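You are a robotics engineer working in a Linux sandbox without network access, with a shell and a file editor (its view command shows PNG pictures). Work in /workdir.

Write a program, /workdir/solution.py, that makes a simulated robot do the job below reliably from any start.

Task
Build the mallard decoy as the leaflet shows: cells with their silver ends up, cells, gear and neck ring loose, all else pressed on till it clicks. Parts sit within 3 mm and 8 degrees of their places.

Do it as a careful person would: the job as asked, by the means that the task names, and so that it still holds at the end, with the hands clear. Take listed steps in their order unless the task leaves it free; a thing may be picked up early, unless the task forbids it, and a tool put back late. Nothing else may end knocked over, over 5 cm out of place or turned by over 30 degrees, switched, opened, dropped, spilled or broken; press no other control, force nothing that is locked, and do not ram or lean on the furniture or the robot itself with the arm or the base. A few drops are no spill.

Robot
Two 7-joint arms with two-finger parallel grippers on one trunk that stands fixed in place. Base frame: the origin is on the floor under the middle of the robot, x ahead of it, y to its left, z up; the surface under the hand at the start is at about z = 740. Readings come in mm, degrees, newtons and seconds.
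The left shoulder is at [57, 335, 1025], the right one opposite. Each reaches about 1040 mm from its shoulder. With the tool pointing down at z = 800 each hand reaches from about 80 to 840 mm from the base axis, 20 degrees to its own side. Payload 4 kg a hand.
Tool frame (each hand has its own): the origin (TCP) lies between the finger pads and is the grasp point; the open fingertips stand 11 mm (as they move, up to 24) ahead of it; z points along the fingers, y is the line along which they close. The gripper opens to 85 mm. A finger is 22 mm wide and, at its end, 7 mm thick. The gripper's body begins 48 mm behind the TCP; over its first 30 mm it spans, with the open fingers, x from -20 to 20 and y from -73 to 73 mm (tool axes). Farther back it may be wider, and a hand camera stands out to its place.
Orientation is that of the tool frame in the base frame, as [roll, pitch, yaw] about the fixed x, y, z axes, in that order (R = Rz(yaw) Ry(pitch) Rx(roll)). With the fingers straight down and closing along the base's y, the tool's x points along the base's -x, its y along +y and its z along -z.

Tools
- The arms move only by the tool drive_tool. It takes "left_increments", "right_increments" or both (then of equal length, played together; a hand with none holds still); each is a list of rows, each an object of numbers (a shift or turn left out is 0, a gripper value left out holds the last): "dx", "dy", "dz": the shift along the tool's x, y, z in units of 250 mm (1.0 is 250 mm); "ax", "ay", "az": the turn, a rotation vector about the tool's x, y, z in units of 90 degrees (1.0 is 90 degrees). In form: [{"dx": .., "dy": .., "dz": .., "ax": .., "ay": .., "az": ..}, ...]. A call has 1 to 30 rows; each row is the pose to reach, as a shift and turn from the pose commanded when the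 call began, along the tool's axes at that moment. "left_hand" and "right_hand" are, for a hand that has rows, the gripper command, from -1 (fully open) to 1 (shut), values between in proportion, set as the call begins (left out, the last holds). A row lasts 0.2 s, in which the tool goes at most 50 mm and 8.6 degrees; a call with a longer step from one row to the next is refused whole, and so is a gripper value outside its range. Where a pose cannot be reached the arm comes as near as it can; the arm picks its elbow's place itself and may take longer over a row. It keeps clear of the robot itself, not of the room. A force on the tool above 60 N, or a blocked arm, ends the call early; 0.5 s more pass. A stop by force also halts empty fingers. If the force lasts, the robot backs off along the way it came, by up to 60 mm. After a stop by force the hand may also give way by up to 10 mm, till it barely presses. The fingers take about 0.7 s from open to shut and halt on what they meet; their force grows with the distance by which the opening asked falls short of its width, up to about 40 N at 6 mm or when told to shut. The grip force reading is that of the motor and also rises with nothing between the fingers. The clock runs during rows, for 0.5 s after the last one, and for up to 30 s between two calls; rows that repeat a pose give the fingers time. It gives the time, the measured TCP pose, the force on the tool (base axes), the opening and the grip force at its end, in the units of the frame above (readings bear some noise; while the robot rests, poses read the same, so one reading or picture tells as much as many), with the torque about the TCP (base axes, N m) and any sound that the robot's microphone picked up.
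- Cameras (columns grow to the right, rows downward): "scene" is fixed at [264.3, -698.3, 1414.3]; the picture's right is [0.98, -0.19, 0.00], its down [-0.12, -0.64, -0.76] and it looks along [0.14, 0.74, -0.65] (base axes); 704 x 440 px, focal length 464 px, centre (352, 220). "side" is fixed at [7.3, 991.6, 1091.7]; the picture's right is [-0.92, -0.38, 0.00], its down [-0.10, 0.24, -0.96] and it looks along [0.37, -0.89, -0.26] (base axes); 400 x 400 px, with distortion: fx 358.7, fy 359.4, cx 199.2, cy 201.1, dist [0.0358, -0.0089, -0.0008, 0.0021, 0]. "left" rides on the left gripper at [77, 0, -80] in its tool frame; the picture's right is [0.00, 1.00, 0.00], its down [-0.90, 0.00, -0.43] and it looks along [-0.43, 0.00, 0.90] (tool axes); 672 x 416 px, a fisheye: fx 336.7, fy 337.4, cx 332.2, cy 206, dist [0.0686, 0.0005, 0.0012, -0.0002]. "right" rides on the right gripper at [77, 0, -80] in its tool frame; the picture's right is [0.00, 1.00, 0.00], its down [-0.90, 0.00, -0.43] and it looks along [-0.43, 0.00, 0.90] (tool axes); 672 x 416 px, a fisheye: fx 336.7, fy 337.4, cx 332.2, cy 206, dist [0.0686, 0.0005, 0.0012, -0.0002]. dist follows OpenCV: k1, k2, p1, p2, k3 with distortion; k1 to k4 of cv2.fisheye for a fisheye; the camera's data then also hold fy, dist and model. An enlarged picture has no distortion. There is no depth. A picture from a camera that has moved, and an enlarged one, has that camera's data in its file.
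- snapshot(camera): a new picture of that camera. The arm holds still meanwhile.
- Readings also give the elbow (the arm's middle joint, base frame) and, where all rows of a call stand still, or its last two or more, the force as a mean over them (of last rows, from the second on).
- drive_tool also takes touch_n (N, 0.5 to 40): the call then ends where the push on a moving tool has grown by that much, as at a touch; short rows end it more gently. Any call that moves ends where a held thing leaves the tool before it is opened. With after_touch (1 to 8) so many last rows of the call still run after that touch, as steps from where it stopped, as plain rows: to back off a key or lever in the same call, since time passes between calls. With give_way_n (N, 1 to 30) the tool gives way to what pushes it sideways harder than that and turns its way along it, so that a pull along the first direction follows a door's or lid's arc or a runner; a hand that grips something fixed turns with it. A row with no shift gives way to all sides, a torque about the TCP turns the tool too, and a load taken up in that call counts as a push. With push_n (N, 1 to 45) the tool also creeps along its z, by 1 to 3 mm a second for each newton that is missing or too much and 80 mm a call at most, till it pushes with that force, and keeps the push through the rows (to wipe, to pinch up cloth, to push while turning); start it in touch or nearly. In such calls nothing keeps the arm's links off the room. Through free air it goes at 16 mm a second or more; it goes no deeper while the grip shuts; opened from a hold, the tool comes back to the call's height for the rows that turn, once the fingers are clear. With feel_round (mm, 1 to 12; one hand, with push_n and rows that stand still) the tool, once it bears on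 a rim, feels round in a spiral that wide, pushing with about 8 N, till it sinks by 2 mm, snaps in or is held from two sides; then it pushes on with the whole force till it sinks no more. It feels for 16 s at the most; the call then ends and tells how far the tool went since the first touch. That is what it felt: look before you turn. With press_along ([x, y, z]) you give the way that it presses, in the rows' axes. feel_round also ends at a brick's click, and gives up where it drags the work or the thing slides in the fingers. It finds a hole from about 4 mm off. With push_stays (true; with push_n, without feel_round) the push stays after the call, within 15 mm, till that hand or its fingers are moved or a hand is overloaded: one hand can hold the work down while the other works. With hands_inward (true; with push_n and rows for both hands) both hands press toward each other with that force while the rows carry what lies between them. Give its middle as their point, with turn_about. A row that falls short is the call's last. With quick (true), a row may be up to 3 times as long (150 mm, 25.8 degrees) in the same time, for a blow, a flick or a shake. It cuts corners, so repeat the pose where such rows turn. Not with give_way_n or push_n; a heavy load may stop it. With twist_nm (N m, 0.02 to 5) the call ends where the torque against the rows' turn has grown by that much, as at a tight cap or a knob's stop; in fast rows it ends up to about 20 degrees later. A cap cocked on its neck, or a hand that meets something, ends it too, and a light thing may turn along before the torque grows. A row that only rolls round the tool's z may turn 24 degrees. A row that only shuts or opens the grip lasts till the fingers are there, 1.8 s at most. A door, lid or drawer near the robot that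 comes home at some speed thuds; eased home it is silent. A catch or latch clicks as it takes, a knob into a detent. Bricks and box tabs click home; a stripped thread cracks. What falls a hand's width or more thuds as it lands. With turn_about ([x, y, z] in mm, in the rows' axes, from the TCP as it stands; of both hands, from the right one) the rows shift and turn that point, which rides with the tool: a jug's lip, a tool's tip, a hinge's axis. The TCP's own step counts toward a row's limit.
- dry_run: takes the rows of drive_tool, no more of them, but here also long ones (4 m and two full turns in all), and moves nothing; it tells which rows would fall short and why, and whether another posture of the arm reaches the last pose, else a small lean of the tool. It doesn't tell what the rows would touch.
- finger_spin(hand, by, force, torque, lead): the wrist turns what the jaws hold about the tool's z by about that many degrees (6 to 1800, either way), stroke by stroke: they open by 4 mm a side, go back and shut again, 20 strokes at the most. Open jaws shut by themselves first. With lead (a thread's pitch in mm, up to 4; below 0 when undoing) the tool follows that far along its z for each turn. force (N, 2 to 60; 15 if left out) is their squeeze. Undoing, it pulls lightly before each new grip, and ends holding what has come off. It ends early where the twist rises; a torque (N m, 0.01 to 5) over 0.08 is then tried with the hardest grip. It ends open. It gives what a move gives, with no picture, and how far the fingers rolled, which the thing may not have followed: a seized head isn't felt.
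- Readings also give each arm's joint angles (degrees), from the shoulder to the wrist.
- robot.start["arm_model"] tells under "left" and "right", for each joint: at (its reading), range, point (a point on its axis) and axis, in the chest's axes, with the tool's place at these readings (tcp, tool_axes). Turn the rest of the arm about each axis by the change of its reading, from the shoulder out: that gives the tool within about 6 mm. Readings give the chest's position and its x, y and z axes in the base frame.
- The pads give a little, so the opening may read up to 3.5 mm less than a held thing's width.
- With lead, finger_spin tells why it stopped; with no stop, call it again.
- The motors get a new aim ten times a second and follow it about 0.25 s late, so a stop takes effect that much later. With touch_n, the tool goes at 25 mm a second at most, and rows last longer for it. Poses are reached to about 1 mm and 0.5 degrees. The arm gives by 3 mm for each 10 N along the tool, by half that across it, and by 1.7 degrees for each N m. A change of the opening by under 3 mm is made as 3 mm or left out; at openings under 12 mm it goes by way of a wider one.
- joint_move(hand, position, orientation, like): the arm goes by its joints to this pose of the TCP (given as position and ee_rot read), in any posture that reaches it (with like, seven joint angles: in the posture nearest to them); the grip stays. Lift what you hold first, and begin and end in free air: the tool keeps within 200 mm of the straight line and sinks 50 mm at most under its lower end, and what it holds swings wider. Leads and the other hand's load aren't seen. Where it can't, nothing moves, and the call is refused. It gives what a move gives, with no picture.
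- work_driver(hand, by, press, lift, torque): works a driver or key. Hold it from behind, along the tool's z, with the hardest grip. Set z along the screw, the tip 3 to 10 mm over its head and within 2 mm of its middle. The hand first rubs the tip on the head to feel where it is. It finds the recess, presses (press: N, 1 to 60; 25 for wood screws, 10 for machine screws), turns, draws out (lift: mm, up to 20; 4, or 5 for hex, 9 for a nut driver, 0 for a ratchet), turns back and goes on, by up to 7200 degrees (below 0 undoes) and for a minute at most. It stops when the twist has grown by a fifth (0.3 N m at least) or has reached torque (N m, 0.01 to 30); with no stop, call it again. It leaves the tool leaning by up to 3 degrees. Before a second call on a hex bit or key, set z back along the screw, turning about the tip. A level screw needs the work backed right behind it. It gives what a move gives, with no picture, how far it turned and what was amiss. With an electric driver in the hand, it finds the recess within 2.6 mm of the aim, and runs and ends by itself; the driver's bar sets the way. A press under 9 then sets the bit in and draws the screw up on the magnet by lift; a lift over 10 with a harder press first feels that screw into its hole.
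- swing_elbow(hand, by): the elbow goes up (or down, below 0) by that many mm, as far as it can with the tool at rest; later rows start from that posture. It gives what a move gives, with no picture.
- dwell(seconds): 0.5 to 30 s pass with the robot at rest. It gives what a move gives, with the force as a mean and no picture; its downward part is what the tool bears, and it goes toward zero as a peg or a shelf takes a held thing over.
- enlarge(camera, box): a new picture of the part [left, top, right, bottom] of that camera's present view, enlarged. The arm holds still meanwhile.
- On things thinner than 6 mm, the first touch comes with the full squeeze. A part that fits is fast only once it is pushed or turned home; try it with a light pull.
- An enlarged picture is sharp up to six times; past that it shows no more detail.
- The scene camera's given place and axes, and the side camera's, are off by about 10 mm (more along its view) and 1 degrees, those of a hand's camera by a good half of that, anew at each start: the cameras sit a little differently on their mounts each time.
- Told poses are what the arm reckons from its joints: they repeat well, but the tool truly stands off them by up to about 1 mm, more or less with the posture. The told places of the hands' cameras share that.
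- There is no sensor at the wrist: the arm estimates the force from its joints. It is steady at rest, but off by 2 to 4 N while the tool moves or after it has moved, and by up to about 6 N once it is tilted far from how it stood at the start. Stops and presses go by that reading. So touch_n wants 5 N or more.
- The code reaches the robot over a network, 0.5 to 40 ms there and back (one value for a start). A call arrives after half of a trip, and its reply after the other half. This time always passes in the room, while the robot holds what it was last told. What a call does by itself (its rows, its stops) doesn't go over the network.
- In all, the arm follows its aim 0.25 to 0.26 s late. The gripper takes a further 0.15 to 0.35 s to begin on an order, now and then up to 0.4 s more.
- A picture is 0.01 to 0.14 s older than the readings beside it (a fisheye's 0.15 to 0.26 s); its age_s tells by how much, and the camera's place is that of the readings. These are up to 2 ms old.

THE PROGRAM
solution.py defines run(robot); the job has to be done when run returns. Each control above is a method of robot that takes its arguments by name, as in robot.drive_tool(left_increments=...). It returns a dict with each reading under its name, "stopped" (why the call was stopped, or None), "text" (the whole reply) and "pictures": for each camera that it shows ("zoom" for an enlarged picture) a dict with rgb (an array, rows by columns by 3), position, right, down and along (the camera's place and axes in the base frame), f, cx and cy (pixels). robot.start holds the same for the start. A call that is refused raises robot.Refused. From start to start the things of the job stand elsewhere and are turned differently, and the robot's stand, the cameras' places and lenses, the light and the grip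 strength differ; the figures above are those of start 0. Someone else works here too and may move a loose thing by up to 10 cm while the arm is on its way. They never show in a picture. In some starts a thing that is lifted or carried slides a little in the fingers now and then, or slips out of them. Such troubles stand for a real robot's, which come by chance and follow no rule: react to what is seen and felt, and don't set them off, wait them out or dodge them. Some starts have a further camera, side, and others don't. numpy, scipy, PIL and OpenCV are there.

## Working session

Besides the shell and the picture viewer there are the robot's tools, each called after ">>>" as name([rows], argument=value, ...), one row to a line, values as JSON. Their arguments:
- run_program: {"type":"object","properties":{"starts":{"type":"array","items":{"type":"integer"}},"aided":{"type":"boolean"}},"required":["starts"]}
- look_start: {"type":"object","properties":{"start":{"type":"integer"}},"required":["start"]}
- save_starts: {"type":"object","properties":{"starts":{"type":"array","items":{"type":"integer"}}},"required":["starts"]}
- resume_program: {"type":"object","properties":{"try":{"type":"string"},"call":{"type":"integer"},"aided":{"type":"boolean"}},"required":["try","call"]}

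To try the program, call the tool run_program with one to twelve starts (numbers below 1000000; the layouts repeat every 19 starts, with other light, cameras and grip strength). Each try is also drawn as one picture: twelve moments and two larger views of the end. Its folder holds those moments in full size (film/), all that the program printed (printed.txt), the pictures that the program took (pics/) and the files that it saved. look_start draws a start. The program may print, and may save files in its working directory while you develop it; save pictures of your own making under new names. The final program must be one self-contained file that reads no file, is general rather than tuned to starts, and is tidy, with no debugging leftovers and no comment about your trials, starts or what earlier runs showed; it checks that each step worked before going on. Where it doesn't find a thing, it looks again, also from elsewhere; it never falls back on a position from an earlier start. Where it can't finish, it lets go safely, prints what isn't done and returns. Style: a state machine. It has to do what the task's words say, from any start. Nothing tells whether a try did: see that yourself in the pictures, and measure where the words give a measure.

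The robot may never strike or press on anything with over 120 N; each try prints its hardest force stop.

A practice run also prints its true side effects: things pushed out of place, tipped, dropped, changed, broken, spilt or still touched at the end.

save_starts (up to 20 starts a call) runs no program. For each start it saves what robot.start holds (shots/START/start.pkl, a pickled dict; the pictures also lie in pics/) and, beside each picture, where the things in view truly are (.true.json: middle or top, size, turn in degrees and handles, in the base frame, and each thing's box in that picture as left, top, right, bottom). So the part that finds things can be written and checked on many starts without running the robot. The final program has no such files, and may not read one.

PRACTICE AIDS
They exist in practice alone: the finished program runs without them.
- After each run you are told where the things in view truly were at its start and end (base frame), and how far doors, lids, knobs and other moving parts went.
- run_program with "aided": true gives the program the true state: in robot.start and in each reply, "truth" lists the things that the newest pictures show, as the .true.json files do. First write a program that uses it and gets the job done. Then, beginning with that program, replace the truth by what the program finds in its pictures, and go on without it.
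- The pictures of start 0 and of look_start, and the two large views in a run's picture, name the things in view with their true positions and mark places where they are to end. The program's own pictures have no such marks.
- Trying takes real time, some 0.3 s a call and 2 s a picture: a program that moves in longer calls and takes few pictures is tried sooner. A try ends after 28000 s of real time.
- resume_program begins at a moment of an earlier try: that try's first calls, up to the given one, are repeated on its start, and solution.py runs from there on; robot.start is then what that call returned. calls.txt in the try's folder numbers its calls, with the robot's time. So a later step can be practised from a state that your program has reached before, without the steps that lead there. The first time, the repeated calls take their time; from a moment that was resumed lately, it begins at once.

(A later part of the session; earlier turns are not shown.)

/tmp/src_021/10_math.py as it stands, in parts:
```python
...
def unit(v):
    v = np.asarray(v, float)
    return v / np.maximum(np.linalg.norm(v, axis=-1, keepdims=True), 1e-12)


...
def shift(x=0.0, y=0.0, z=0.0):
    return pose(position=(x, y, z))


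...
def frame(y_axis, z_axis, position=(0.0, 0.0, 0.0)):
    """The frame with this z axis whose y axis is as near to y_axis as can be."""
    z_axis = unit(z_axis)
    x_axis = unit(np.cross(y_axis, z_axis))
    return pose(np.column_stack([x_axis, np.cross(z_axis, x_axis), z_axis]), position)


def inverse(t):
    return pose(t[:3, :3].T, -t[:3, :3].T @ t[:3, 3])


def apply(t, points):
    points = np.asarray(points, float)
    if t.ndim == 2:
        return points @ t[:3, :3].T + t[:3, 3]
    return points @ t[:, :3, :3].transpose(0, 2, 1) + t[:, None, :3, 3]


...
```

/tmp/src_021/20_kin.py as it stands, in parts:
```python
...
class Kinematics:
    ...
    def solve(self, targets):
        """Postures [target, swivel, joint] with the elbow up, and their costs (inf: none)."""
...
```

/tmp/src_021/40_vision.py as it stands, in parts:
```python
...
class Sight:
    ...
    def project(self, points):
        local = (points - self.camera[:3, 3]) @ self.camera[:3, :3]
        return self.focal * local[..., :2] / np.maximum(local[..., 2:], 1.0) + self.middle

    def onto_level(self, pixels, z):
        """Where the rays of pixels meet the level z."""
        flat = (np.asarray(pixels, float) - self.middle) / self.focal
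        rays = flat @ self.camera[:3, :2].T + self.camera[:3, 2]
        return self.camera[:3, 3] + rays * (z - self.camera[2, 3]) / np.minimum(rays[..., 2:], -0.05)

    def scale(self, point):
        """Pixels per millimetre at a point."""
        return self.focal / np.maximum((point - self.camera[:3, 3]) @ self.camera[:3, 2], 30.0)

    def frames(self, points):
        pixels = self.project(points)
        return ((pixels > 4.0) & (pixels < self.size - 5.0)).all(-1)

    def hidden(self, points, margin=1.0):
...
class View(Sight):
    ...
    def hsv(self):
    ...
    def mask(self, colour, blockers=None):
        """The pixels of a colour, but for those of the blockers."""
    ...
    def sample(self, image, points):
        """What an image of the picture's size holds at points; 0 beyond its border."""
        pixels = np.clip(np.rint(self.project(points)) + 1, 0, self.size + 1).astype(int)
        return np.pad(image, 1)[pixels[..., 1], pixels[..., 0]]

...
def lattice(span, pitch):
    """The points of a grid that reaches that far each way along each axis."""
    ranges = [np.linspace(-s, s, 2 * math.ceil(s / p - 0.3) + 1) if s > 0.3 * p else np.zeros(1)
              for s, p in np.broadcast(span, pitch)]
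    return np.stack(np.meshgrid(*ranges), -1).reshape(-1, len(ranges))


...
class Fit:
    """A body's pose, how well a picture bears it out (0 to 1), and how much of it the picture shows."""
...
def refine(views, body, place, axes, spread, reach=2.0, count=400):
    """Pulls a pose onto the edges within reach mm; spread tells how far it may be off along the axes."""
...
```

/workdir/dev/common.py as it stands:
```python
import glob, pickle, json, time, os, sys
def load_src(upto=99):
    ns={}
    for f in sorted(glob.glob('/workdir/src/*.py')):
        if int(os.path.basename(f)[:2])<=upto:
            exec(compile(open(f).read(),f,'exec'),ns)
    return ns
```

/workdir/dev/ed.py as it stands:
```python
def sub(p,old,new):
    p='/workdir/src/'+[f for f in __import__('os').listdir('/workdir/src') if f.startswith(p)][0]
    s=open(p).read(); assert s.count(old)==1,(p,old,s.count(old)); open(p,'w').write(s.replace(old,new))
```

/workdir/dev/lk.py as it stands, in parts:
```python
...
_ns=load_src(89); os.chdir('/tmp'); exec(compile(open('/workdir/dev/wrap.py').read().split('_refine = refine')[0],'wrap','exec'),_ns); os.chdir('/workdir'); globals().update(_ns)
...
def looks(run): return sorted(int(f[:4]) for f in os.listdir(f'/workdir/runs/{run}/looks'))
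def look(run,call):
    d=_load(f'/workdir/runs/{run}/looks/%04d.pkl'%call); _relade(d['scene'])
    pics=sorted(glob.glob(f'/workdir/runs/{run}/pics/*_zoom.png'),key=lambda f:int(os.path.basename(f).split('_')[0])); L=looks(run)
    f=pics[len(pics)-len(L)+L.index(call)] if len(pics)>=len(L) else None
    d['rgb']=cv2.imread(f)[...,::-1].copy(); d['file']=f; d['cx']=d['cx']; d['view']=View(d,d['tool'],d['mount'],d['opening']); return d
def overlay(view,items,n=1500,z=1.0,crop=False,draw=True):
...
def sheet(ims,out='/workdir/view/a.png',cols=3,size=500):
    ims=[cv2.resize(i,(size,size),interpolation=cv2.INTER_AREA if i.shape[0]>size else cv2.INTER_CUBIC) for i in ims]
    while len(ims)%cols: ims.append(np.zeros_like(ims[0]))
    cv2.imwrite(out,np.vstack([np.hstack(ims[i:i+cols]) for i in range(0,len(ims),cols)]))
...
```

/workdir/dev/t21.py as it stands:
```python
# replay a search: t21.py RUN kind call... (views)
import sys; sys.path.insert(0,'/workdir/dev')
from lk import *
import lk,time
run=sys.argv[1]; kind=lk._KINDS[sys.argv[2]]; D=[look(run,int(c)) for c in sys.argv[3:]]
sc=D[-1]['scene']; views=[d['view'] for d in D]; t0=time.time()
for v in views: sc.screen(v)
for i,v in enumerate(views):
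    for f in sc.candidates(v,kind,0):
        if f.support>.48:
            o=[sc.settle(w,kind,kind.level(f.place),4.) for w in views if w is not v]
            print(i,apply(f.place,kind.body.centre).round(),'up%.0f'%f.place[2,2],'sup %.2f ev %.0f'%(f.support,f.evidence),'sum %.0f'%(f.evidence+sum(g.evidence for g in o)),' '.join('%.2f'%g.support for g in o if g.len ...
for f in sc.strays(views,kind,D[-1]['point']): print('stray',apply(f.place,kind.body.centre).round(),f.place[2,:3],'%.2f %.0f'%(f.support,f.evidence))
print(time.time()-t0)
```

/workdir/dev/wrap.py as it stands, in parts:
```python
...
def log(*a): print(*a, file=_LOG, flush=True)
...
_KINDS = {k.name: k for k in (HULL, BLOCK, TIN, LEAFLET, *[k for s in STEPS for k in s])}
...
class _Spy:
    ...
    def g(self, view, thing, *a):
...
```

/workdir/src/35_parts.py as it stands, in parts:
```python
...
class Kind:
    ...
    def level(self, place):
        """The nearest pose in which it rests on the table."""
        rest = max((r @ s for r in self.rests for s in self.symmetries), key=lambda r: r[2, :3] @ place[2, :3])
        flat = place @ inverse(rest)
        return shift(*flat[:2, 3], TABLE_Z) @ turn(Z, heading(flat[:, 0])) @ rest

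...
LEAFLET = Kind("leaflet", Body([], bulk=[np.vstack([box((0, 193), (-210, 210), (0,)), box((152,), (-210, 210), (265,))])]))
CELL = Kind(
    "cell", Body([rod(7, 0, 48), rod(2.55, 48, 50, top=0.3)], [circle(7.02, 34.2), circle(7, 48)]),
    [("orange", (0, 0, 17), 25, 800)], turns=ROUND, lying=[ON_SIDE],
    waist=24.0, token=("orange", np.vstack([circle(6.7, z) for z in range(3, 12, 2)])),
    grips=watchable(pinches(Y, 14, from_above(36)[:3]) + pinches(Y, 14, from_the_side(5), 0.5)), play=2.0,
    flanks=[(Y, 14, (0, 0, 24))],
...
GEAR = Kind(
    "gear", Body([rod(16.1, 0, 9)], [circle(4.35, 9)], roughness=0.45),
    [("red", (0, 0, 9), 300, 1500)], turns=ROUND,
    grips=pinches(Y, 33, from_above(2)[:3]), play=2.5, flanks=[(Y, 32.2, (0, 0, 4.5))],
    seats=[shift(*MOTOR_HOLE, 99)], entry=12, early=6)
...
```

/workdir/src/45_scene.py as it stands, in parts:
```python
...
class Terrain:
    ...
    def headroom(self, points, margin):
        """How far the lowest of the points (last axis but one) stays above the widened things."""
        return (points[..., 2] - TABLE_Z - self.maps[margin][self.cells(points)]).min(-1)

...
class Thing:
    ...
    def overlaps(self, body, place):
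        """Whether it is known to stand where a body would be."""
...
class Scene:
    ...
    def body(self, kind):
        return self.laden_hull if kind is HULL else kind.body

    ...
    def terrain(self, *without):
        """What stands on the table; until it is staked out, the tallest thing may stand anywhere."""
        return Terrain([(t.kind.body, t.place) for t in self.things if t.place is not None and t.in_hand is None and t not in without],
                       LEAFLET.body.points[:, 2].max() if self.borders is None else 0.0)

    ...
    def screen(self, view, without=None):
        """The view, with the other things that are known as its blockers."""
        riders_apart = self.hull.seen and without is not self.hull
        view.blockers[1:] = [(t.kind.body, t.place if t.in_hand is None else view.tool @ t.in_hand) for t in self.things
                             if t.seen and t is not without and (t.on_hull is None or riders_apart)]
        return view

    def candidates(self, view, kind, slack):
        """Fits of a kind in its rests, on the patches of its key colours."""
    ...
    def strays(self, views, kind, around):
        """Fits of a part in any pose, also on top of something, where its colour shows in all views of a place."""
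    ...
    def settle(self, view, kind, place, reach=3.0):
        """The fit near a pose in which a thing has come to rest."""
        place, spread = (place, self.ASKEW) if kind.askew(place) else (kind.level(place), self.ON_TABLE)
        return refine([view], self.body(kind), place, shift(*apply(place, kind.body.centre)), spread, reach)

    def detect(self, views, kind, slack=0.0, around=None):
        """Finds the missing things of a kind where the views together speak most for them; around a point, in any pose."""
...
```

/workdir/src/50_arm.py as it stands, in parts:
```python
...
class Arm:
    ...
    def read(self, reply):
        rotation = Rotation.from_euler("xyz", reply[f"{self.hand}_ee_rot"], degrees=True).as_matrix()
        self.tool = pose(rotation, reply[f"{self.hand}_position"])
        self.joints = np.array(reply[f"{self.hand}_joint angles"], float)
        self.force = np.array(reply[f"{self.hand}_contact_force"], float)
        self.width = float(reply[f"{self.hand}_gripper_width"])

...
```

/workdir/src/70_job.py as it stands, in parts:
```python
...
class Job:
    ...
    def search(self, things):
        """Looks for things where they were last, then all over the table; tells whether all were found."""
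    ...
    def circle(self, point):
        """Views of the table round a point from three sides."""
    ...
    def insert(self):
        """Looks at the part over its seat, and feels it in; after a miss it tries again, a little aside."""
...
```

```bash
cd /workdir && python - <<'E'
import sys; sys.path.insert(0,'dev')
from ed import sub
sub('40','''    support = (strengths * np.exp(-0.5 * misfit ** 2)).max(1).mean()
    return Fit(place, support, shares.max(), lengths.sum(), information)
''','''    borne_out = (strengths * np.exp(-0.5 * misfit ** 2)).max(1)
    facing = (rows[:, :3] @ unit(lattice((1, 1, 1), 1.0)[:13]).T) ** 2
    weakest = ((borne_out @ facing + 2.0) / (facing.sum(0) + 2.0)).min()
    return Fit(place, borne_out.mean(), weakest, shares.max(), lengths.sum(), information)
''')
sub('40','''    support: float = 0.0
    share''','''    support: float = 0.0
    weakest: float = 0.0  # the support of the edges that face the worst way
    share''')
E
cat > dev/t23.py <<'E'
# all finds (inventory and searches) with their weakest-direction support, and whether truth has such a thing there
import sys; sys.path.insert(0,'/workdir/dev')
from lk import *
import lk,re
for run in sys.argv[1:]:
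    lines=open(f'runs/{run}/log.txt').read().split('\n'); seq=[]; kinds=[]
    for l in lines:
        m=re.match(r' +(\d+) look r240',l)
        if m: seq.append(int(m.group(1)))
        m=re.search(r'DETECT (.*?) (True|False).*strays',l)
        if m and len(seq)>1 and 'cpu 0' not in l or m and len(seq)>1 and m.group(2)=='True':
            kind=lk._KINDS[m.group(1)]; D=[look(run,c) for c in seq[-3:]]; D=[d for d in D if np.allclose(d['point'],D[-1]['point'])]
            sc=D[-1]['scene']; views=[sc.screen(d['view']) for d in D]
            print(run,kind.name,seq[-3:],m.group(2))
            for i,v in enumerate(views):
                for f in sc.candidates(v,kind,0):
                    if f.support>.5:
                        o=[sc.settle(w,kind,kind.level(f.place),4.) for w in views if w is not v]
                        print('   ',i,apply(f.place,kind.body.centre).round(),'sup %.2f weak %.2f share %.2f ev %.0f'%(f.support,f.weakest,f.share,f.evidence),'sum %.0f'%(f.evidence+sum(g.evidence for g in o)),' '.join('%.2f/%.2f'%(g.support,g.weakest) for g in o if g.length))
            for f in sc.strays(views,kind,D[-1]['point']):
                if f.support>.5: print('    stray',apply(f.place,kind.body.centre).round(),'sup %.2f weak %.2f share %.2f len %.0f ev %.0f'%(f.support,f.weakest,f.share,f.length,f.evidence))
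        if re.match('[A-Z]+ ',l): seq=[]
E
(python dev/t23.py 021_start36 021_start35 021_start34 021_start30 > /tmp/a.txt &  python dev/t23.py 020_start7 020_start8 020_start9 > /tmp/b.txt; wait); cat /tmp/a.txt /tmp/b.txt
```

```text
021_start36 cell [179, 182, 185] True
    stray [569. -19. 830.] sup 0.59 weak 0.40 share 0.39 len 158 ev 22
021_start36 cell [208, 211, 214] False
    stray [441.  31. 817.] sup 0.78 weak 0.71 share 0.30 len 89 ev 30
021_start36 cell [217, 220, 223] False
    stray [444.  18. 827.] sup 0.65 weak 0.49 share 0.18 len 67 ev 13
021_start36 cell [237, 240, 243] True
    0 [ 247. -510.  765.] sup 0.60 weak 0.57 share 0.34 ev 12 sum 12 
    0 [ 245. -528.  747.] sup 0.62 weak 0.60 share 0.51 ev 16 sum 16 
021_start36 cell [272, 275, 278] True
021_start35 gear [293, 296, 299] True
    0 [465.  43. 745.] sup 0.79 weak 0.72 share 1.00 ev 47 sum 138 0.79/0.74 0.79/0.73
    1 [465.  45. 745.] sup 0.79 weak 0.74 share 1.00 ev 45 sum 138 0.79/0.72 0.79/0.73
    2 [464.  44. 745.] sup 0.80 weak 0.73 share 1.00 ev 47 sum 139 0.79/0.72 0.79/0.73
    stray [465.  44. 743.] sup 0.79 weak 0.74 share 1.00 len 405 ev 136
    stray [465.  45. 743.] sup 0.77 weak 0.74 share 1.00 len 404 ev 129
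    stray [464.  45. 742.] sup 0.55 weak 0.42 share 1.00 len 291 ev 28
    stray [465.  45. 743.] sup 0.56 weak 0.45 share 1.00 len 295 ev 32
021_start35 head [429, 432, 435] True
    0 [580.  49. 772.] sup 0.78 weak 0.77 share 1.00 ev 107 sum 328 0.82/0.82 0.76/0.74
    1 [580.  49. 772.] sup 0.82 weak 0.82 share 1.00 ev 118 sum 327 0.78/0.77 0.76/0.74
    2 [579.  49. 772.] sup 0.76 weak 0.74 share 1.00 ev 103 sum 327 0.78/0.77 0.82/0.82
    stray [580.  49. 772.] sup 0.76 weak 0.76 share 1.00 len 970 ev 304
021_start34 receiver [198, 201, 204] True
    0 [ 488. -310.  761.] sup 0.96 weak 0.96 share 1.00 ev 59 sum 155 0.86/0.82 0.87/0.83
    0 [ 483. -315.  748.] sup 0.56 weak 0.51 share 1.00 ev 17 sum -28 0.33/0.31 0.25/0.17
    1 [ 489. -310.  761.] sup 0.86 weak 0.82 share 1.00 ev 48 sum 155 0.96/0.96 0.87/0.83
    1 [ 489. -312.  748.] sup 0.63 weak 0.51 share 1.00 ev 25 sum -1 0.50/0.44 0.22/0.12
    2 [ 489. -310.  760.] sup 0.87 weak 0.83 share 1.00 ev 47 sum 155 0.96/0.96 0.86/0.82
    2 [ 488. -311.  753.] sup 0.62 weak 0.48 share 1.00 ev 21 sum -30 0.29/0.25 0.22/0.15
    stray [ 489. -310.  761.] sup 0.90 weak 0.87 share 1.00 len 346 ev 157
021_start30 cell [101, 104, 107] True
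    0 [365. 502. 765.] sup 0.74 weak 0.68 share 1.00 ev 50 sum 149 0.73/0.66 0.76/0.70
    1 [366. 502. 765.] sup 0.73 weak 0.66 share 1.00 ev 48 sum 149 0.74/0.68 0.76/0.70
    2 [365. 502. 765.] sup 0.76 weak 0.70 share 1.00 ev 52 sum 149 0.74/0.68 0.73/0.67
    stray [366. 502. 765.] sup 0.74 weak 0.70 share 1.00 len 506 ev 145
020_start7 cell [81, 84, 87] True
    stray [470. -47. 850.] sup 0.74 weak 0.68 share 0.89 len 481 ev 137
    stray [471. -47. 820.] sup 0.60 weak 0.44 share 0.52 len 150 ev 22
020_start7 cell [190, 193, 196] True
    1 [508. -85. 765.] sup 0.51 weak 0.35 share 1.00 ev 10 sum -56 0.35/0.22 0.16/0.08
    1 [512. -90. 747.] sup 0.56 weak 0.49 share 1.00 ev 19 sum 61 0.67/0.32 0.54/0.50
    2 [513. -93. 747.] sup 0.69 weak 0.55 share 1.00 ev 39 sum 85 0.70/0.54 0.51/0.38
    stray [516. -91. 747.] sup 0.66 weak 0.50 share 1.00 len 480 ev 103
020_start7 cell [233, 236, 239] True
    0 [ 660. -444.  747.] sup 0.71 weak 0.60 share 1.00 ev 52 sum 110 0.68/0.56 0.56/0.38
    1 [ 660. -444.  747.] sup 0.68 weak 0.56 share 0.95 ev 38 sum 109 0.71/0.60 0.55/0.38
    2 [ 660. -444.  747.] sup 0.56 weak 0.38 share 1.00 ev 20 sum 110 0.71/0.60 0.68/0.56
    stray [ 659. -444.  748.] sup 0.64 weak 0.51 share 1.00 len 545 ev 106
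020_start7 cell lid [299, 302, 305] True
    0 [395. 215. 747.] sup 0.76 weak 0.67 share 0.62 ev 39 sum 168 0.76/0.68 0.87/0.82
    0 [390. 219. 767.] sup 0.64 weak 0.58 share 0.74 ev 21 sum 1 0.36/0.30 0.39/0.29
    0 [395. 215. 747.] sup 0.76 weak 0.67 share 0.62 ev 39 sum 168 0.76/0.68 0.87/0.82
    1 [391. 212. 746.] sup 0.80 weak 0.75 share 0.68 ev 49 sum 103 0.66/0.56 0.64/0.58
    1 [391. 212. 746.] sup 0.80 weak 0.75 share 0.68 ev 49 sum 104 0.66/0.56 0.64/0.58
    2 [397. 213. 747.] sup 0.87 weak 0.82 share 1.00 ev 86 sum 169 0.76/0.67 0.77/0.68
    2 [397. 213. 747.] sup 0.87 weak 0.82 share 1.00 ev 86 sum 168 0.76/0.67 0.77/0.68
    stray [395. 213. 753.] sup 0.84 weak 0.78 share 0.98 len 476 ev 187
    stray [395. 213. 753.] sup 0.84 weak 0.77 share 0.98 len 476 ev 187
020_start8 cell lid [155, 158, 161] True
    stray [421. -71. 839.] sup 0.84 weak 0.81 share 0.98 len 589 ev 229
    stray [421. -71. 839.] sup 0.84 weak 0.81 share 0.98 len 590 ev 229
020_start8 motor [208, 211, 214] True
    0 [ 608. -173.  753.] sup 0.59 weak 0.54 share 1.00 ev 37 sum 74 0.52/0.48 0.55/0.44
    1 [ 606. -174.  753.] sup 0.51 weak 0.47 share 1.00 ev 14 sum 71 0.59/0.53 0.55/0.44
    stray [ 497. -102.  816.] sup 0.51 weak 0.25 share 0.31 len 160 ev 10
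    stray [405. -88. 734.] sup 0.54 weak 0.48 share 0.26 len 93 ev 8
    stray [492.  20. 805.] sup 0.69 weak 0.54 share 0.16 len 81 ev 20
020_start8 receiver [299, 302, 305] True
    0 [ 394. -145.  760.] sup 0.58 weak 0.53 share 0.92 ev 14 sum -16 0.31/0.25 0.31/0.30
    0 [ 392. -142.  748.] sup 0.91 weak 0.91 share 0.69 ev 46 sum 159 0.85/0.76 0.85/0.79
    0 [ 388. -141.  753.] sup 0.59 weak 0.54 share 0.75 ev 14 sum 30 0.48/0.41 0.55/0.51
    1 [ 394. -145.  761.] sup 0.67 weak 0.54 share 1.00 ev 25 sum 37 0.44/0.35 0.59/0.39
    1 [ 392. -143.  748.] sup 0.85 weak 0.76 share 1.00 ev 56 sum 161 0.91/0.91 0.86/0.79
    1 [ 390. -147.  753.] sup 0.54 weak 0.45 share 1.00 ev 11 sum 22 0.43/0.35 0.54/0.50
    2 [ 389. -137.  761.] sup 0.67 weak 0.47 share 1.00 ev 21 sum 45 0.44/0.35 0.66/0.54
    2 [ 392. -144.  748.] sup 0.87 weak 0.79 share 1.00 ev 59 sum 160 0.91/0.91 0.82/0.73
    2 [ 395. -143.  753.] sup 0.55 weak 0.51 share 1.00 ev 13 sum 15 0.44/0.35 0.48/0.40
    stray [ 392. -143.  748.] sup 0.85 weak 0.78 share 1.00 len 384 ev 153
    stray [ 392. -143.  748.] sup 0.85 weak 0.78 share 1.00 len 383 ev 152
020_start8 receiver [315, 318, 321] True
    0 [ 369. -204.  760.] sup 0.60 weak 0.49 share 1.00 ev 19 sum -10 0.34/0.30 0.29/0.24
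    0 [ 369. -205.  748.] sup 0.95 weak 0.94 share 1.00 ev 70 sum 176 0.78/0.61 0.88/0.83
    1 [ 369. -203.  761.] sup 0.52 weak 0.37 share 1.00 ev 7 sum 30 0.53/0.45 0.57/0.29
    1 [ 368. -204.  748.] sup 0.80 weak 0.63 share 1.00 ev 48 sum 172 0.91/0.90 0.85/0.79
    2 [ 366. -198.  760.] sup 0.57 weak 0.29 share 1.00 ev 13 sum 30 0.53/0.45 0.52/0.37
    2 [ 369. -205.  748.] sup 0.88 weak 0.83 share 1.00 ev 60 sum 176 0.95/0.94 0.77/0.60
    stray [ 369. -205.  748.] sup 0.84 weak 0.74 share 1.00 len 423 ev 166
    stray [ 369. -205.  748.] sup 0.83 weak 0.73 share 1.00 len 422 ev 160
    stray [ 370. -209.  746.] sup 0.61 weak 0.35 share 1.00 len 400 ev 63
020_start8 gear [376, 379, 382] True
    0 [ 627. -266.  744.] sup 0.83 weak 0.83 share 1.00 ev 54 sum 158 0.86/0.84 0.83/0.81
    1 [ 627. -267.  744.] sup 0.86 weak 0.84 share 1.00 ev 53 sum 158 0.83/0.83 0.83/0.81
    2 [ 627. -266.  744.] sup 0.83 weak 0.81 share 1.00 ev 51 sum 158 0.83/0.83 0.86/0.84
    stray [ 627. -266.  744.] sup 0.81 weak 0.79 share 1.00 len 407 ev 148
    stray [ 626. -264.  749.] sup 0.58 weak 0.47 share 1.00 len 316 ev 40
020_start8 tail [574, 577, 580] True
    stray [229.  34. 759.] sup 0.75 weak 0.65 share 1.00 len 715 ev 212
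    stray [ 487. -102.  815.] sup 0.70 weak 0.49 share 0.07 len 31 ev 8
    stray [504.   2. 795.] sup 0.52 weak 0.29 share 0.17 len 72 ev 5
    stray [ 491. -106.  816.] sup 0.56 weak 0.24 share 0.31 len 144 ev 16
020_start8 left wing [656, 659, 662] True
    0 [ 341. -311.  750.] sup 0.72 weak 0.64 share 1.00 ev 179 sum 513 0.75/0.68 0.72/0.64
    1 [ 340. -312.  751.] sup 0.75 weak 0.68 share 0.88 ev 175 sum 515 0.72/0.64 0.72/0.64
    2 [ 340. -311.  751.] sup 0.72 weak 0.64 share 0.93 ev 162 sum 513 0.72/0.64 0.75/0.68
    stray [448. -89. 797.] sup 0.51 weak 0.20 share 0.30 len 227 ev 14
    stray [ 341. -311.  751.] sup 0.72 weak 0.63 share 1.00 len 1840 ev 488
    stray [ 654. -377.  734.] sup 0.59 weak 0.28 share 0.39 len 290 ev 40
020_start8 left wing [680, 683, 686] True
    0 [ 576. -146.  750.] sup 0.79 weak 0.67 share 0.73 ev 172 sum 493 0.68/0.66 0.70/0.60
    1 [ 575. -147.  751.] sup 0.68 weak 0.65 share 1.00 ev 154 sum 489 0.79/0.66 0.70/0.60
    2 [ 576. -147.  750.] sup 0.70 weak 0.61 share 0.98 ev 165 sum 491 0.79/0.67 0.68/0.66
    stray [527. -77. 821.] sup 0.53 weak 0.41 share 0.14 len 220 ev 18
    stray [477.  -4. 769.] sup 0.71 weak 0.50 share 0.26 len 102 ev 27
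020_start8 right wing [749, 752, 755] True
    0 [ 416. -150.  751.] sup 0.69 weak 0.55 share 0.81 ev 126 sum 461 0.74/0.57 0.72/0.64
    1 [ 416. -150.  750.] sup 0.75 weak 0.57 share 0.86 ev 165 sum 462 0.69/0.55 0.72/0.64
    2 [ 416. -150.  751.] sup 0.72 weak 0.64 share 0.96 ev 172 sum 461 0.69/0.55 0.74/0.57
    stray [ 503. -154.  797.] sup 0.53 weak 0.28 share 0.45 len 324 ev 25
    stray [469. -45. 842.] sup 0.59 weak 0.54 share 0.06 len 68 ev 9
    stray [510.  37. 751.] sup 0.59 weak 0.58 share 0.19 len 80 ev 11
    stray [477.  18. 801.] sup 0.54 weak 0.43 share 0.13 len 127 ev 11
020_start9 cell [81, 84, 87] True
    stray [631. -51. 850.] sup 0.76 weak 0.72 share 0.89 len 488 ev 150
020_start9 cell [100, 103, 106] True
    stray [630. -51. 850.] sup 0.76 weak 0.72 share 0.89 len 488 ev 153
020_start9 cell [148, 151, 154] True
    0 [407. -46. 747.] sup 0.65 weak 0.51 share 1.00 ev 35 sum 107 0.71/0.57 0.61/0.55
    2 [408. -49. 747.] sup 0.62 weak 0.43 share 1.00 ev 32 sum 99 0.65/0.47 0.62/0.47
    stray [407. -47. 748.] sup 0.68 weak 0.53 share 1.00 len 504 ev 116
020_start9 cell [216, 219, 222] True
    stray [592. -96. 821.] sup 0.58 weak 0.50 share 0.31 len 115 ev 15
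020_start9 cell [228, 231, 234] True
    stray [592. -96. 850.] sup 0.67 weak 0.61 share 0.88 len 475 ev 103
020_start9 cell lid [275, 278, 281] True
    0 [ 522. -266.  746.] sup 0.76 weak 0.66 share 0.84 ev 54 sum 235 0.91/0.87 0.88/0.82
    0 [ 522. -266.  746.] sup 0.74 weak 0.63 share 0.84 ev 51 sum 232 0.91/0.86 0.88/0.83
    stray [ 523. -266.  746.] sup 0.83 weak 0.79 share 1.00 len 579 ev 217
    stray [ 319. -212.  756.] sup 0.55 weak 0.46 share 0.43 len 157 ev 16
```

```bash
cd /workdir && python - <<'E'
import sys; sys.path.insert(0,'dev')
from ed import sub
sub('40','''    borne_out = (strengths * np.exp(-0.5 * misfit ** 2)).max(1)
    facing = (rows[:, :3] @ unit(lattice((1, 1, 1), 1.0)[:13]).T) ** 2
    weakest = ((borne_out @ facing + 2.0) / (facing.sum(0) + 2.0)).min()
    return Fit(place, borne_out.mean(), weakest, shares.max(), lengths.sum(), information)
''','''    support = (strengths * np.exp(-0.5 * misfit ** 2)).max(1).mean()
    return Fit(place, support, shares.max(), lengths.sum(), information)
''')
sub('40','''    weakest: float = 0.0  # the support of the edges that face the worst way
''','')
E
python - <<'E'
import sys; sys.path.insert(0,'/workdir/dev')
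from lk import *
ims=[]
print(looks('021_start36')[25:])
for c in (179,182,185,208,211,214):
    d=look('021_start36',c); v=d['view']; q=apply(d['scene'].hull.place,(-33,0,100.)); p=v.project(q); s=v.scale(q)
    ims.append(cv2.getRectSubPix(v.rgb[...,::-1].copy(),(int(130*s),int(130*s)),tuple(map(float,p))))
sheet(ims,size=330)
E
```

```text
[125, 137, 160, 163, 166, 170, 173, 176, 179, 182, 185, 189, 193, 201, 205, 208, 211, 214, 217, 220, 223, 227, 230, 233, 237, 240, 243, 246, 250, 254, 257, 260, 263, 266, 269, 272, 275, 278, 282, 286, 292, 296, 311, 315, 322]
```

View /workdir/view/a.png

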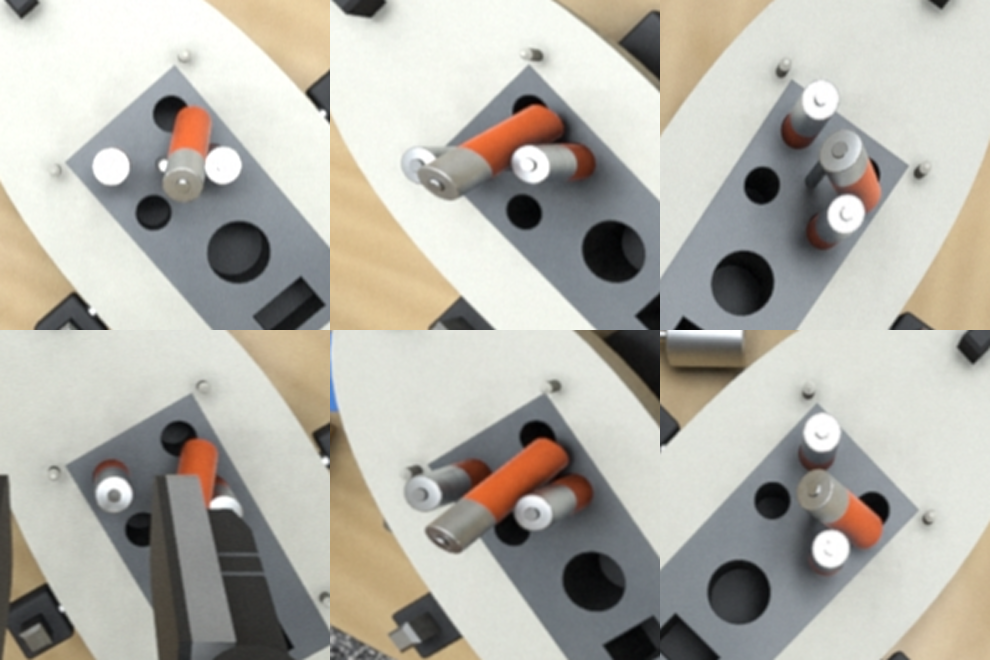

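```bash
cd /workdir && cat > dev/t24.py <<'E'
import sys; sys.path.insert(0,'/workdir/dev')
from lk import *
import lk
run='021_start36'
for cs in ((179,182,185),(208,211,214),(217,220,223)):
    D=[look(run,c) for c in cs]; sc=D[-1]['scene']; views=[sc.screen(d['view']) for d in D]; H=sc.hull.place; kind=CELL
    print([apply(inverse(H),t.middle).round() for t in sc.parts[:4] if t.seen], apply(inverse(H),D[-1]['point']))
    T=lk._ns['tumble']
    def tb(views,body,att,points,spread):
        q=apply(inverse(H),points); print('  pts',len(q),q.min(0).round(),q.max(0).round()); return T(views,body,att,points,spread)
    lk._ns['tumble']=tb
    for f in sc.strays(views,kind,D[-1]['point']): print('stray',apply(inverse(H)@f.place,kind.body.centre).round(),(inverse(H)@f.place)[:3,2],'%.2f %.0f'%(f.support,f.evidence))
    lk._ns['tumble']=T
    pts=apply(H,np.array([-35,15,102.])+lattice((14,14,14),3.5))
    f=T(views,kind.body,[a@shift(0,0,-17) for a in kind.attitudes],pts,sc.ASKEW)
    print('direct',apply(inverse(H)@f.place,(0,0,17)).round(),(inverse(H)@f.place)[:3,2],'%.2f %.0f'%(f.support,f.evidence))
E
python dev/t24.py
```

```text
[array([-46., -16.,  86.]), array([-20.,  16.,  86.]), array([-446., -198.,   25.])] [ 45.67 100.33   0.08]
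  pts 9 [-45.  15.  79.] [-40.  22.  94.]
stray [-37.  20.  90.] [-0.27  0.45 -0.85] 0.59 22
direct [-17.  15.  79.] [-0.05  0.06  1.  ] 0.71 37
[array([-46., -16.,  86.]), array([-20.,  16.,  86.]), array([-466.,  -75.,   25.])] [-56.3  140.33   0.16]
  pts 45 [-47.  13.  72.] [-33.  26. 101.]
stray [-40.   5.  77.] [-0.16 -0.67 -0.72] 0.78 30
direct [-24.  17.  79.] [ 0.17 -0.02  0.99] 0.81 62
[array([-46., -16.,  86.]), array([-20.,  16.,  86.]), array([-466.,  -75.,   25.])] [ 27.48 219.58   0.24]
  pts 49 [-46.   8.  72.] [-36.  28. 105.]
stray [-30.  12.  87.] [0.48 0.18 0.86] 0.65 13
direct [ 195. -371. -723.] [-0. -0.  1.] 0.00 -0
```

```bash
cd /workdir && cat > dev/t24.py <<'E'
import sys; sys.path.insert(0,'/workdir/dev')
from lk import *
import lk
run='021_start36'
cs=(179,182,185)
D=[look(run,c) for c in cs]; sc=D[-1]['scene']; views=[sc.screen(d['view']) for d in D]; H=sc.hull.place; kind=CELL
tops=[(184,181),(438-330,181),(841-660,150)]
A=np.zeros((3,3)); b=np.zeros(3)
for v,t in zip(views,tops):
    q=apply(H,(-33,0,100.)); p=v.project(q); s=v.scale(q); px=p+(np.array(t)-165)*130*s/330
    r=unit(v.onto_level(px,800)-v.camera[:3,3]); M=np.eye(3)-np.outer(r,r); A+=M; b+=M@v.camera[:3,3]
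top=np.linalg.solve(A,b); print(apply(inverse(H),top))
best=[]
for bx in range(-50,-30,3):
  for by in range(14,32,3):
    z=unit(top-apply(H,(bx,by,89.))); P=shift(*top)@frame(unit(np.cross(z,Z)),z)@shift(z=-50)
    f=refine(views,kind.body,P,shift(*apply(P,kind.body.centre)),sc.ASKEW,3); best.append(f)
f=max(best,key=lambda f:f.evidence); print(apply(inverse(H)@f.place,(0,0,17)).round(),(inverse(H)@f.place)[:3,2],'%.2f %.0f'%(f.support,f.evidence),f.length)
core=apply(f.place,(0,0,17.))
print('headroom',sc.terrain().headroom(core[None,None],30), 1.5*kind.body.radius)
for view in views:
    alike = view.blockers[:1] + [(body, place) for body, place in view.blockers if body in (kind.body, LEAFLET.body)]
    side = round(9.0 * view.scale(D[-1]['point'])); print(side,view.sample(cv2.blur(view.mask('orange', alike), (side, side)), core[None]),view.sample(cv2.blur(view.mask('orange', ()), (side, side)), core[None]))
ims=[]
for v in views:
    q=apply(H,(-33,0,100.)); p=v.project(q); s=v.scale(q)
    ims.append(cv2.getRectSubPix(overlay(v,[(kind.body,f.place)],300),(int(130*s),int(130*s)),tuple(map(float,p))))
for v in views:
    q=apply(H,(-33,0,100.)); p=v.project(q); s=v.scale(q)
    ims.append(cv2.getRectSubPix(cv2.cvtColor(v.mask('orange',()),cv2.COLOR_GRAY2BGR),(int(130*s),int(130*s)),tuple(map(float,p))))
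sheet(ims,size=330)
E
python dev/t24.py
```

```text
[-25.72   0.59 129.27]
[-33.  13. 103.] [ 0.28 -0.42  0.87] 0.68 122 534.1428978910349
headroom [-7.97] 38.94226495724151
11 [0] [0]
11 [97] [223]
11 [25] [27]
```

View /workdir/view/a.png

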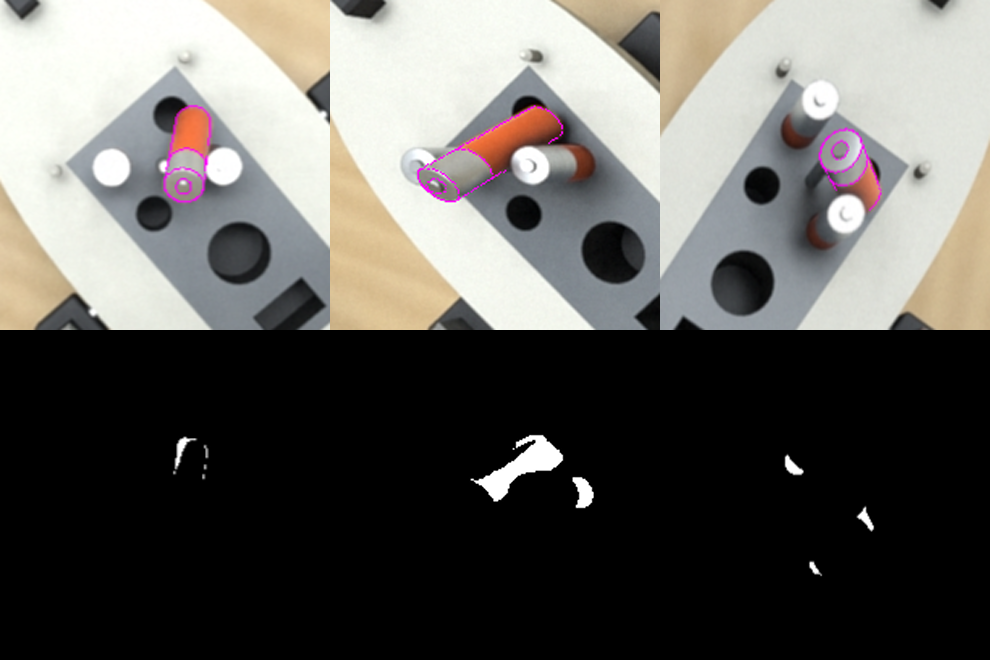

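```bash
cd /workdir && cat > dev/t25.py <<'E'
import sys; sys.path.insert(0,'/workdir/dev')
from lk import *
def stat(v,pts):
    px=np.rint(v.project(pts)).astype(int); h=v.hsv[px[:,1],px[:,0]]
    return ' '.join(str(np.percentile(h[:,k],(10,50,90)).round(2)) for k in range(3))
def cellpts(v,kind,place,zs,r):
    m=np.vstack([circle(r,z) for z in zs]); eye=apply(inverse(place),v.camera[:3,3]); n=unit(m*[1,1,0]); ok=(unit(eye-m)*n).sum(1)>.3
    p=apply(place,m[ok]); return p[v.frames(p)&~v.hidden(p,2.5)]
for run,cs,P in (('021_start36',(179,182,185),None),('020_start7',(190,193,196),0),('020_start7',(233,236,239),0),('020_start9',(148,151,154),0),('020_start9',(81,84,87),0),('020_start7',(81,84,87),0),('021_start30',(101,104,107),0)):
    D=[look(run,c) for c in cs]; sc=D[-1]['scene']; views=[sc.screen(d['view']) for d in D]; H=sc.hull.place
    if P is None:
        z=H[:3,:3]@unit(np.array([.28,-.42,.87])); P=shift(*apply(H,(-33.,13,103)))@frame(unit(np.cross(z,Z)),z)@shift(z=-17)
    else:
        t=[t for t in sc.parts[:4] if not t.seen][0]; sc.detect(views,CELL,around=D[-1]['point']); P=t.place; t.seen=False
    for v in views:
        sc.screen(v); p=cellpts(v,CELL,P,range(3,32,3),7)
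        if len(p): print(run,'up %.1f'%P[2,2],len(p),stat(v,p))
# gear
for run,cs in (('021_start35',(293,296,299)),('020_start8',(376,379,382))):
    D=[look(run,c) for c in cs]; sc=D[-1]['scene']; views=[sc.screen(d['view']) for d in D]
    t=[t for t in sc.parts if t.kind is GEAR][0]; sc.detect(views,GEAR)
    for v in views: print('gear',stat(v,apply(t.place,np.vstack([circle(r,9) for r in (8,10,12)]))))
E
python dev/t25.py
```

```text
021_start36 up 0.9 88 [15.43 16.38 16.97] [0.64 0.73 0.76] [0.83 0.91 0.96]
021_start36 up 0.9 88 [14.2  16.89 17.45] [0.67 0.77 0.79] [0.41 0.79 0.9 ]
021_start36 up 0.9 15 [12.95 15.95 16.43] [0.46 0.6  0.64] [0.46 0.71 0.85]
020_start7 up 0.0 104 [18.71 19.09 20.06] [0.66 0.75 0.81] [0.8  0.94 1.  ]
020_start7 up 0.0 130 [18.01 18.92 20.23] [0.53 0.74 0.83] [0.74 0.92 1.01]
020_start7 up 0.0 130 [18.26 18.77 20.57] [0.61 0.74 0.84] [0.61 0.91 0.98]
020_start7 up -0.0 120 [17.91 18.5  19.7 ] [0.72 0.81 0.86] [0.61 0.95 1.02]
020_start7 up -0.0 119 [17.62 18.62 20.04] [0.53 0.79 0.84] [0.76 0.9  1.  ]
020_start7 up -0.0 130 [16.89 18.03 19.77] [0.59 0.73 0.86] [0.53 0.88 1.  ]
020_start9 up 0.1 120 [17.23 18.85 19.55] [0.57 0.75 0.82] [0.74 0.94 1.01]
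020_start9 up 0.1 120 [18.88 19.46 20.23] [0.64 0.75 0.8 ] [0.81 0.92 0.97]
020_start9 up 0.1 130 [18.47 19.1  20.6 ] [0.51 0.74 0.83] [0.64 0.92 0.99]
020_start9 up 1.0 75 [14.59 15.1  15.93] [0.54 0.66 0.71] [0.56 0.67 0.71]
020_start9 up 1.0 76 [14.75 15.04 15.68] [0.56 0.63 0.67] [0.51 0.61 0.65]
020_start9 up 1.0 72 [14.14 14.58 15.79] [0.54 0.61 0.64] [0.51 0.63 0.67]
020_start7 up 1.0 70 [15.1  15.53 16.13] [0.53 0.6  0.62] [0.54 0.63 0.73]
020_start7 up 1.0 80 [16.57 16.98 17.74] [0.59 0.68 0.73] [0.55 0.6  0.69]
020_start7 up 1.0 69 [15.3  16.14 18.27] [0.52 0.58 0.62] [0.4  0.5  0.55]
021_start30 up 1.0 30 [19.   19.57 21.39] [0.68 0.73 0.75] [0.47 0.56 0.6 ]
021_start30 up 1.0 35 [18.9  19.39 20.06] [0.72 0.74 0.75] [0.5  0.57 0.61]
021_start30 up 1.0 25 [18.81 19.19 20.22] [0.7  0.72 0.73] [0.53 0.56 0.58]
gear [6.41 6.86 7.41] [0.53 0.54 0.55] [0.93 0.94 0.94]
gear [6.55 7.   7.45] [0.53 0.54 0.54] [0.94 0.95 0.96]
gear [6.25 6.63 7.08] [0.55 0.56 0.57] [0.93 0.94 0.95]
gear [4.3  4.51 4.73] [0.7  0.71 0.71] [0.96 0.97 0.97]
gear [4.9  5.11 5.34] [0.54 0.55 0.56] [0.97 0.97 0.98]
gear [4.86 5.05 5.31] [0.68 0.69 0.7 ] [0.94 0.94 0.96]
```

```bash
cd /workdir && python - <<'E'
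import sys; sys.path.insert(0,'dev')
from ed import sub
sub('40','"orange": ((12, 0.6, 0.25), (25, 1.0, 0.85)),','"orange": ((12, 0.56, 0.25), (24, 1.0, 9.0)),')
sub('45','''            if missing and evidence > 0.0 and not any(t.overlaps(kind.body, place) for t in rivals):''','''            if missing and evidence > least and not any(t.overlaps(kind.body, place) for t in rivals):''')
sub('45','''        found = []
        for view in [self.screen(view) for view in views if missing]:''','''        found, least = [], 0.6 * kind.body.radius * len(views) * (around is not None)
        for view in [self.screen(view) for view in views if missing]:''')
E
for cs in "179 182 185" "208 211 214" "217 220 223" "237 240 243"; do python dev/t21.py 021_start36 cell $cs; done > /tmp/a.txt &
python dev/t16.py 021_start26 021_start28 021_start29 021_start30 021_start31 021_start32 > /tmp/b.txt; wait; cat /tmp/a.txt /tmp/b.txt
```

```text
stray [557. -19. 850.] [-0.42  0.28  0.86] 0.67 120
11.759395837783813
stray [441.  31. 817.] [-0.68  0.15 -0.72] 0.78 30
12.710120439529419
stray [442.  35. 818.] [-0.78 -0.02 -0.63] 0.60 13
10.976258754730225
0 [ 247. -510.  765.] up1 sup 0.58 ev 10 sum 10 
0 [ 245. -528.  747.] up-0 sup 0.62 ev 15 sum 15 
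stray [345. -95. 819.] [-1.    0.   -0.02] 0.90 9
stray [464.  34. 822.] [-0.8   0.02 -0.6 ] 0.48 3
25.691303730010986
021_start26 cell MISSING; motor 0 0 c2.5 ; receiver 2 1 c0.7  56s
021_start28 motor 0 0 c7.9 ; receiver 0 0 c0.5  27s
021_start29 cell 8 0 c2.4 ; cell MISSING; cell lid 1 180 c3.5 ; motor 2 3 c17.3 ; receiver 1 0 c0.4  24s
021_start30 motor 0 0 c17.1 ; receiver 0 0 c1.9  34s
021_start31 motor 0 0 c16.1 ; receiver 0 0 c0.2  19s
021_start32 motor 0 0 c14.2 ; receiver 0 0 c0.0  23s
```

```bash
cd /workdir && python - <<'E'
import sys; sys.path.insert(0,'dev')
from ed import sub
sub('45','''        for view in views:
            alike = view.blockers[:1] + [(body, place) for body, place in view.blockers if body in (kind.body, LEAFLET.body)]
            side = round(9.0 * view.scale(around))
            points = points[view.sample(cv2.blur(view.mask(colour, alike), (side, side)), points) > 50]
''','''        shown = np.zeros((len(views), len(points)), bool)
        for view, row in zip(views, shown):
            alike = view.blockers[:1] + [(body, place) for body, place in view.blockers if body in (kind.body, LEAFLET.body)]
            side = round(9.0 * view.scale(around))
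            row[:] = view.sample(cv2.blur(view.mask(colour, alike), (side, side)), points) > 50
        points, shown = points[shown.sum(0) > 1], shown[:, shown.sum(0) > 1]
        points = points[np.all([row | view.hidden(points, 2.0) for view, row in zip(views, shown)], 0)]
''')
E
for cs in "179 182 185" "208 211 214" "217 220 223" "237 240 243"; do python dev/t21.py 021_start36 cell $cs; done > /tmp/a.txt &
(grep -n "^[A-Z]" runs/021_start26/log.txt | head -12;  grep -n "^[A-Z]" runs/021_start29/log.txt | head -8; ALL=1 python dev/t16.py 021_start26 021_start29) > /tmp/b.txt; wait; cat /tmp/a.txt /tmp/b.txt; ls runs/021_start26 runs/021_start26/looks | head -30
```

```text
stray [ 458. -140.  805.] [-0.19 -0.1   0.98] 0.00 -0
stray [ 476. -150.  836.] [-0.1  -0.26 -0.96] 0.34 -8
stray [569. -18. 830.] [-0.5  -0.12 -0.86] 0.58 21
stray [ 476. -152.  810.] [-0.57 -0.17 -0.81] 0.69 4
stray [ 467. -152.  803.] [-0.59  0.17 -0.79] 0.00 -0
53.69015169143677
stray [449.  21. 836.] [-0.57  0.05 -0.82] 0.70 54
14.420397996902466
stray [438.  24. 828.] [-0.85 -0.07  0.51] 0.65 18
stray [ 394. -107.  820.] [-0.45  0.2  -0.87] 0.46 0
stray [442.   8. 855.] [-0.1  -0.06 -0.99] 0.33 -19
27.658763647079468
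0 [ 247. -510.  765.] up1 sup 0.58 ev 10 sum 10 
0 [ 245. -528.  747.] up-0 sup 0.62 ev 15 sum 15 
stray [ 0.  0. 25.] [0. 0. 1.] 0.00 -0
stray [ 404. -113.  811.] [-1.   -0.09  0.01] 0.20 -33
stray [442.  20. 850.] [-0.49  0.14  0.86] 0.69 137
19.04201889038086
1:SURVEY  call 0 clock 0 real 0 cpu 0 
14:CALIBRATE  call 15 clock 24 real 41 cpu 10 
21:CALIBRATE  call 24 clock 46 real 59 cpu 11 
29:CALIBRATE  call 34 clock 62 real 74 cpu 12 
30:INVENTORY  call 34 clock 62 real 74 cpu 12 
64:CHOOSE  call 45 clock 105 real 350 cpu 62 
65:APPROACH cell call 45 clock 105 real 352 cpu 63 left w14 lean 0
71:GRASP cell call 48 clock 120 real 366 cpu 64 
79:CARRY cell call 55 clock 130 real 378 cpu 64 
91:INSERT cell call 58 clock 134 real 386 cpu 65 lift 0.0
101:RELEASE cell call 64 clock 142 real 399 cpu 65 
104:CHECK cell call 66 clock 145 real 402 cpu 65 
1:SURVEY  call 0 clock 0 real 0 cpu 0 
15:CALIBRATE  call 14 clock 24 real 39 cpu 9 
25:CALIBRATE  call 26 clock 48 real 60 cpu 10 
36:CALIBRATE  call 39 clock 71 real 80 cpu 10 
37:INVENTORY  call 39 clock 71 real 80 cpu 10 
69:CHOOSE  call 50 clock 114 real 320 cpu 47 
70:APPROACH cell call 50 clock 114 real 322 cpu 49 left w14 lean 0
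77:GRASP cell call 53 clock 121 real 331 cpu 50 
[('hull', [526.0, 39.0, 803.0], np.float64(1.0)), ('leaflet', [792.0, 99.0, 872.0], np.float64(1.0)), ('cell', [299.0, 57.0, 765.0], np.float64(1.0)), ('cell', [521.0, 209.0, 765.0], np.float64(1.0)), ('cell', [387.0, 523.0, 765.0], np.float64(1.0)), ('cell lid', [418.0, 322.0, 746.0], np.float64(1.0)), ('motor', [560.0, 504.0, 753.0], np.float64(0.0)), ('receiver', [369.0, 447.0, 748.0], np.float64(0.0)), ('gear', [343.0, 117.0, 744.0], np.float64(1.0)), ('back', [545.0, 333.0, 778.0], np.float64(1.0)), ('neck ring', [460.0, -282.0, 745.0], np.float64(1.0)), ('tail', [378.0, -212.0, 755.0], np.float64(1.0)), ('head', [348.0, -77.0, 758.0], np.float64(0.1)), ('left wing', [391.0, -434.0, 751.0], np.float64(1.0)), ('right wing', [572.0, -180.0, 751.0], np.float64(1.0)), ('drilled block', [335.0, 290.0, 750.0], np.float64(1.0)), ('tin', [831.0, -511.0, 770.0], np.float64(1.0)), ('tin', [871.0, -420.0, 770.0], np.float64(1.0))]
021_start26 cell MISSING; motor 0 0 c2.5 ; receiver 2 1 c0.7  59s
[('hull', [491.0, -133.0, 802.0], np.float64(1.0)), ('leaflet', [764.0, -84.0, 872.0], np.float64(1.0)), ('cell', [534.0, 56.0, 765.0], np.float64(1.0)), ('cell', [392.0, 198.0, 765.0], np.float64(1.0)), ('cell', [359.0, 235.0, 765.0], np.float64(1.0)), ('cell lid', [362.0, 425.0, 746.0], np.float64(1.0)), ('motor', [364.0, 48.0, 753.0], np.float64(-0.0)), ('receiver', [354.0, 149.0, 748.0], np.float64(0.0)), ('gear', [516.0, 143.0, 744.0], np.float64(1.0)), ('back', [592.0, 303.0, 778.0], np.float64(1.0)), ('neck ring', [364.0, -526.0, 744.0], np.float64(1.0)), ('tail', [314.0, -293.0, 754.0], np.float64(1.0)), ('head', [227.0, -438.0, 758.0], np.float64(0.1)), ('left wing', [438.0, -375.0, 751.0], np.float64(1.0)), ('right wing', [552.0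, -370.0, 751.0], np.float64(1.0)), ('drilled block', [286.0, 240.0, 751.0], np.float64(1.0)), ('tin', [780.0, -560.0, 770.0], np.float64(1.0)), ('tin', [819.0, -470.0, 770.0], np.float64(1.0))]
021_start29 cell 8 0 c2.4 ; cell MISSING; cell lid 1 180 c3.5 ; motor 2 3 c17.3 ; receiver 1 0 c0.4  49s
runs/021_start26:
calls.txt
film
film.png
log.txt
looks
pics
printed.txt
solution.py
states

runs/021_start26/looks:
0005.pkl
0008.pkl
0012.pkl
0015.pkl
0018.pkl
0021.pkl
0024.pkl
0028.pkl
0031.pkl
0034.pkl
0037.pkl
0041.pkl
0045.pkl
0048.pkl
0052.pkl
0058.pkl
0062.pkl
0069.pkl
```

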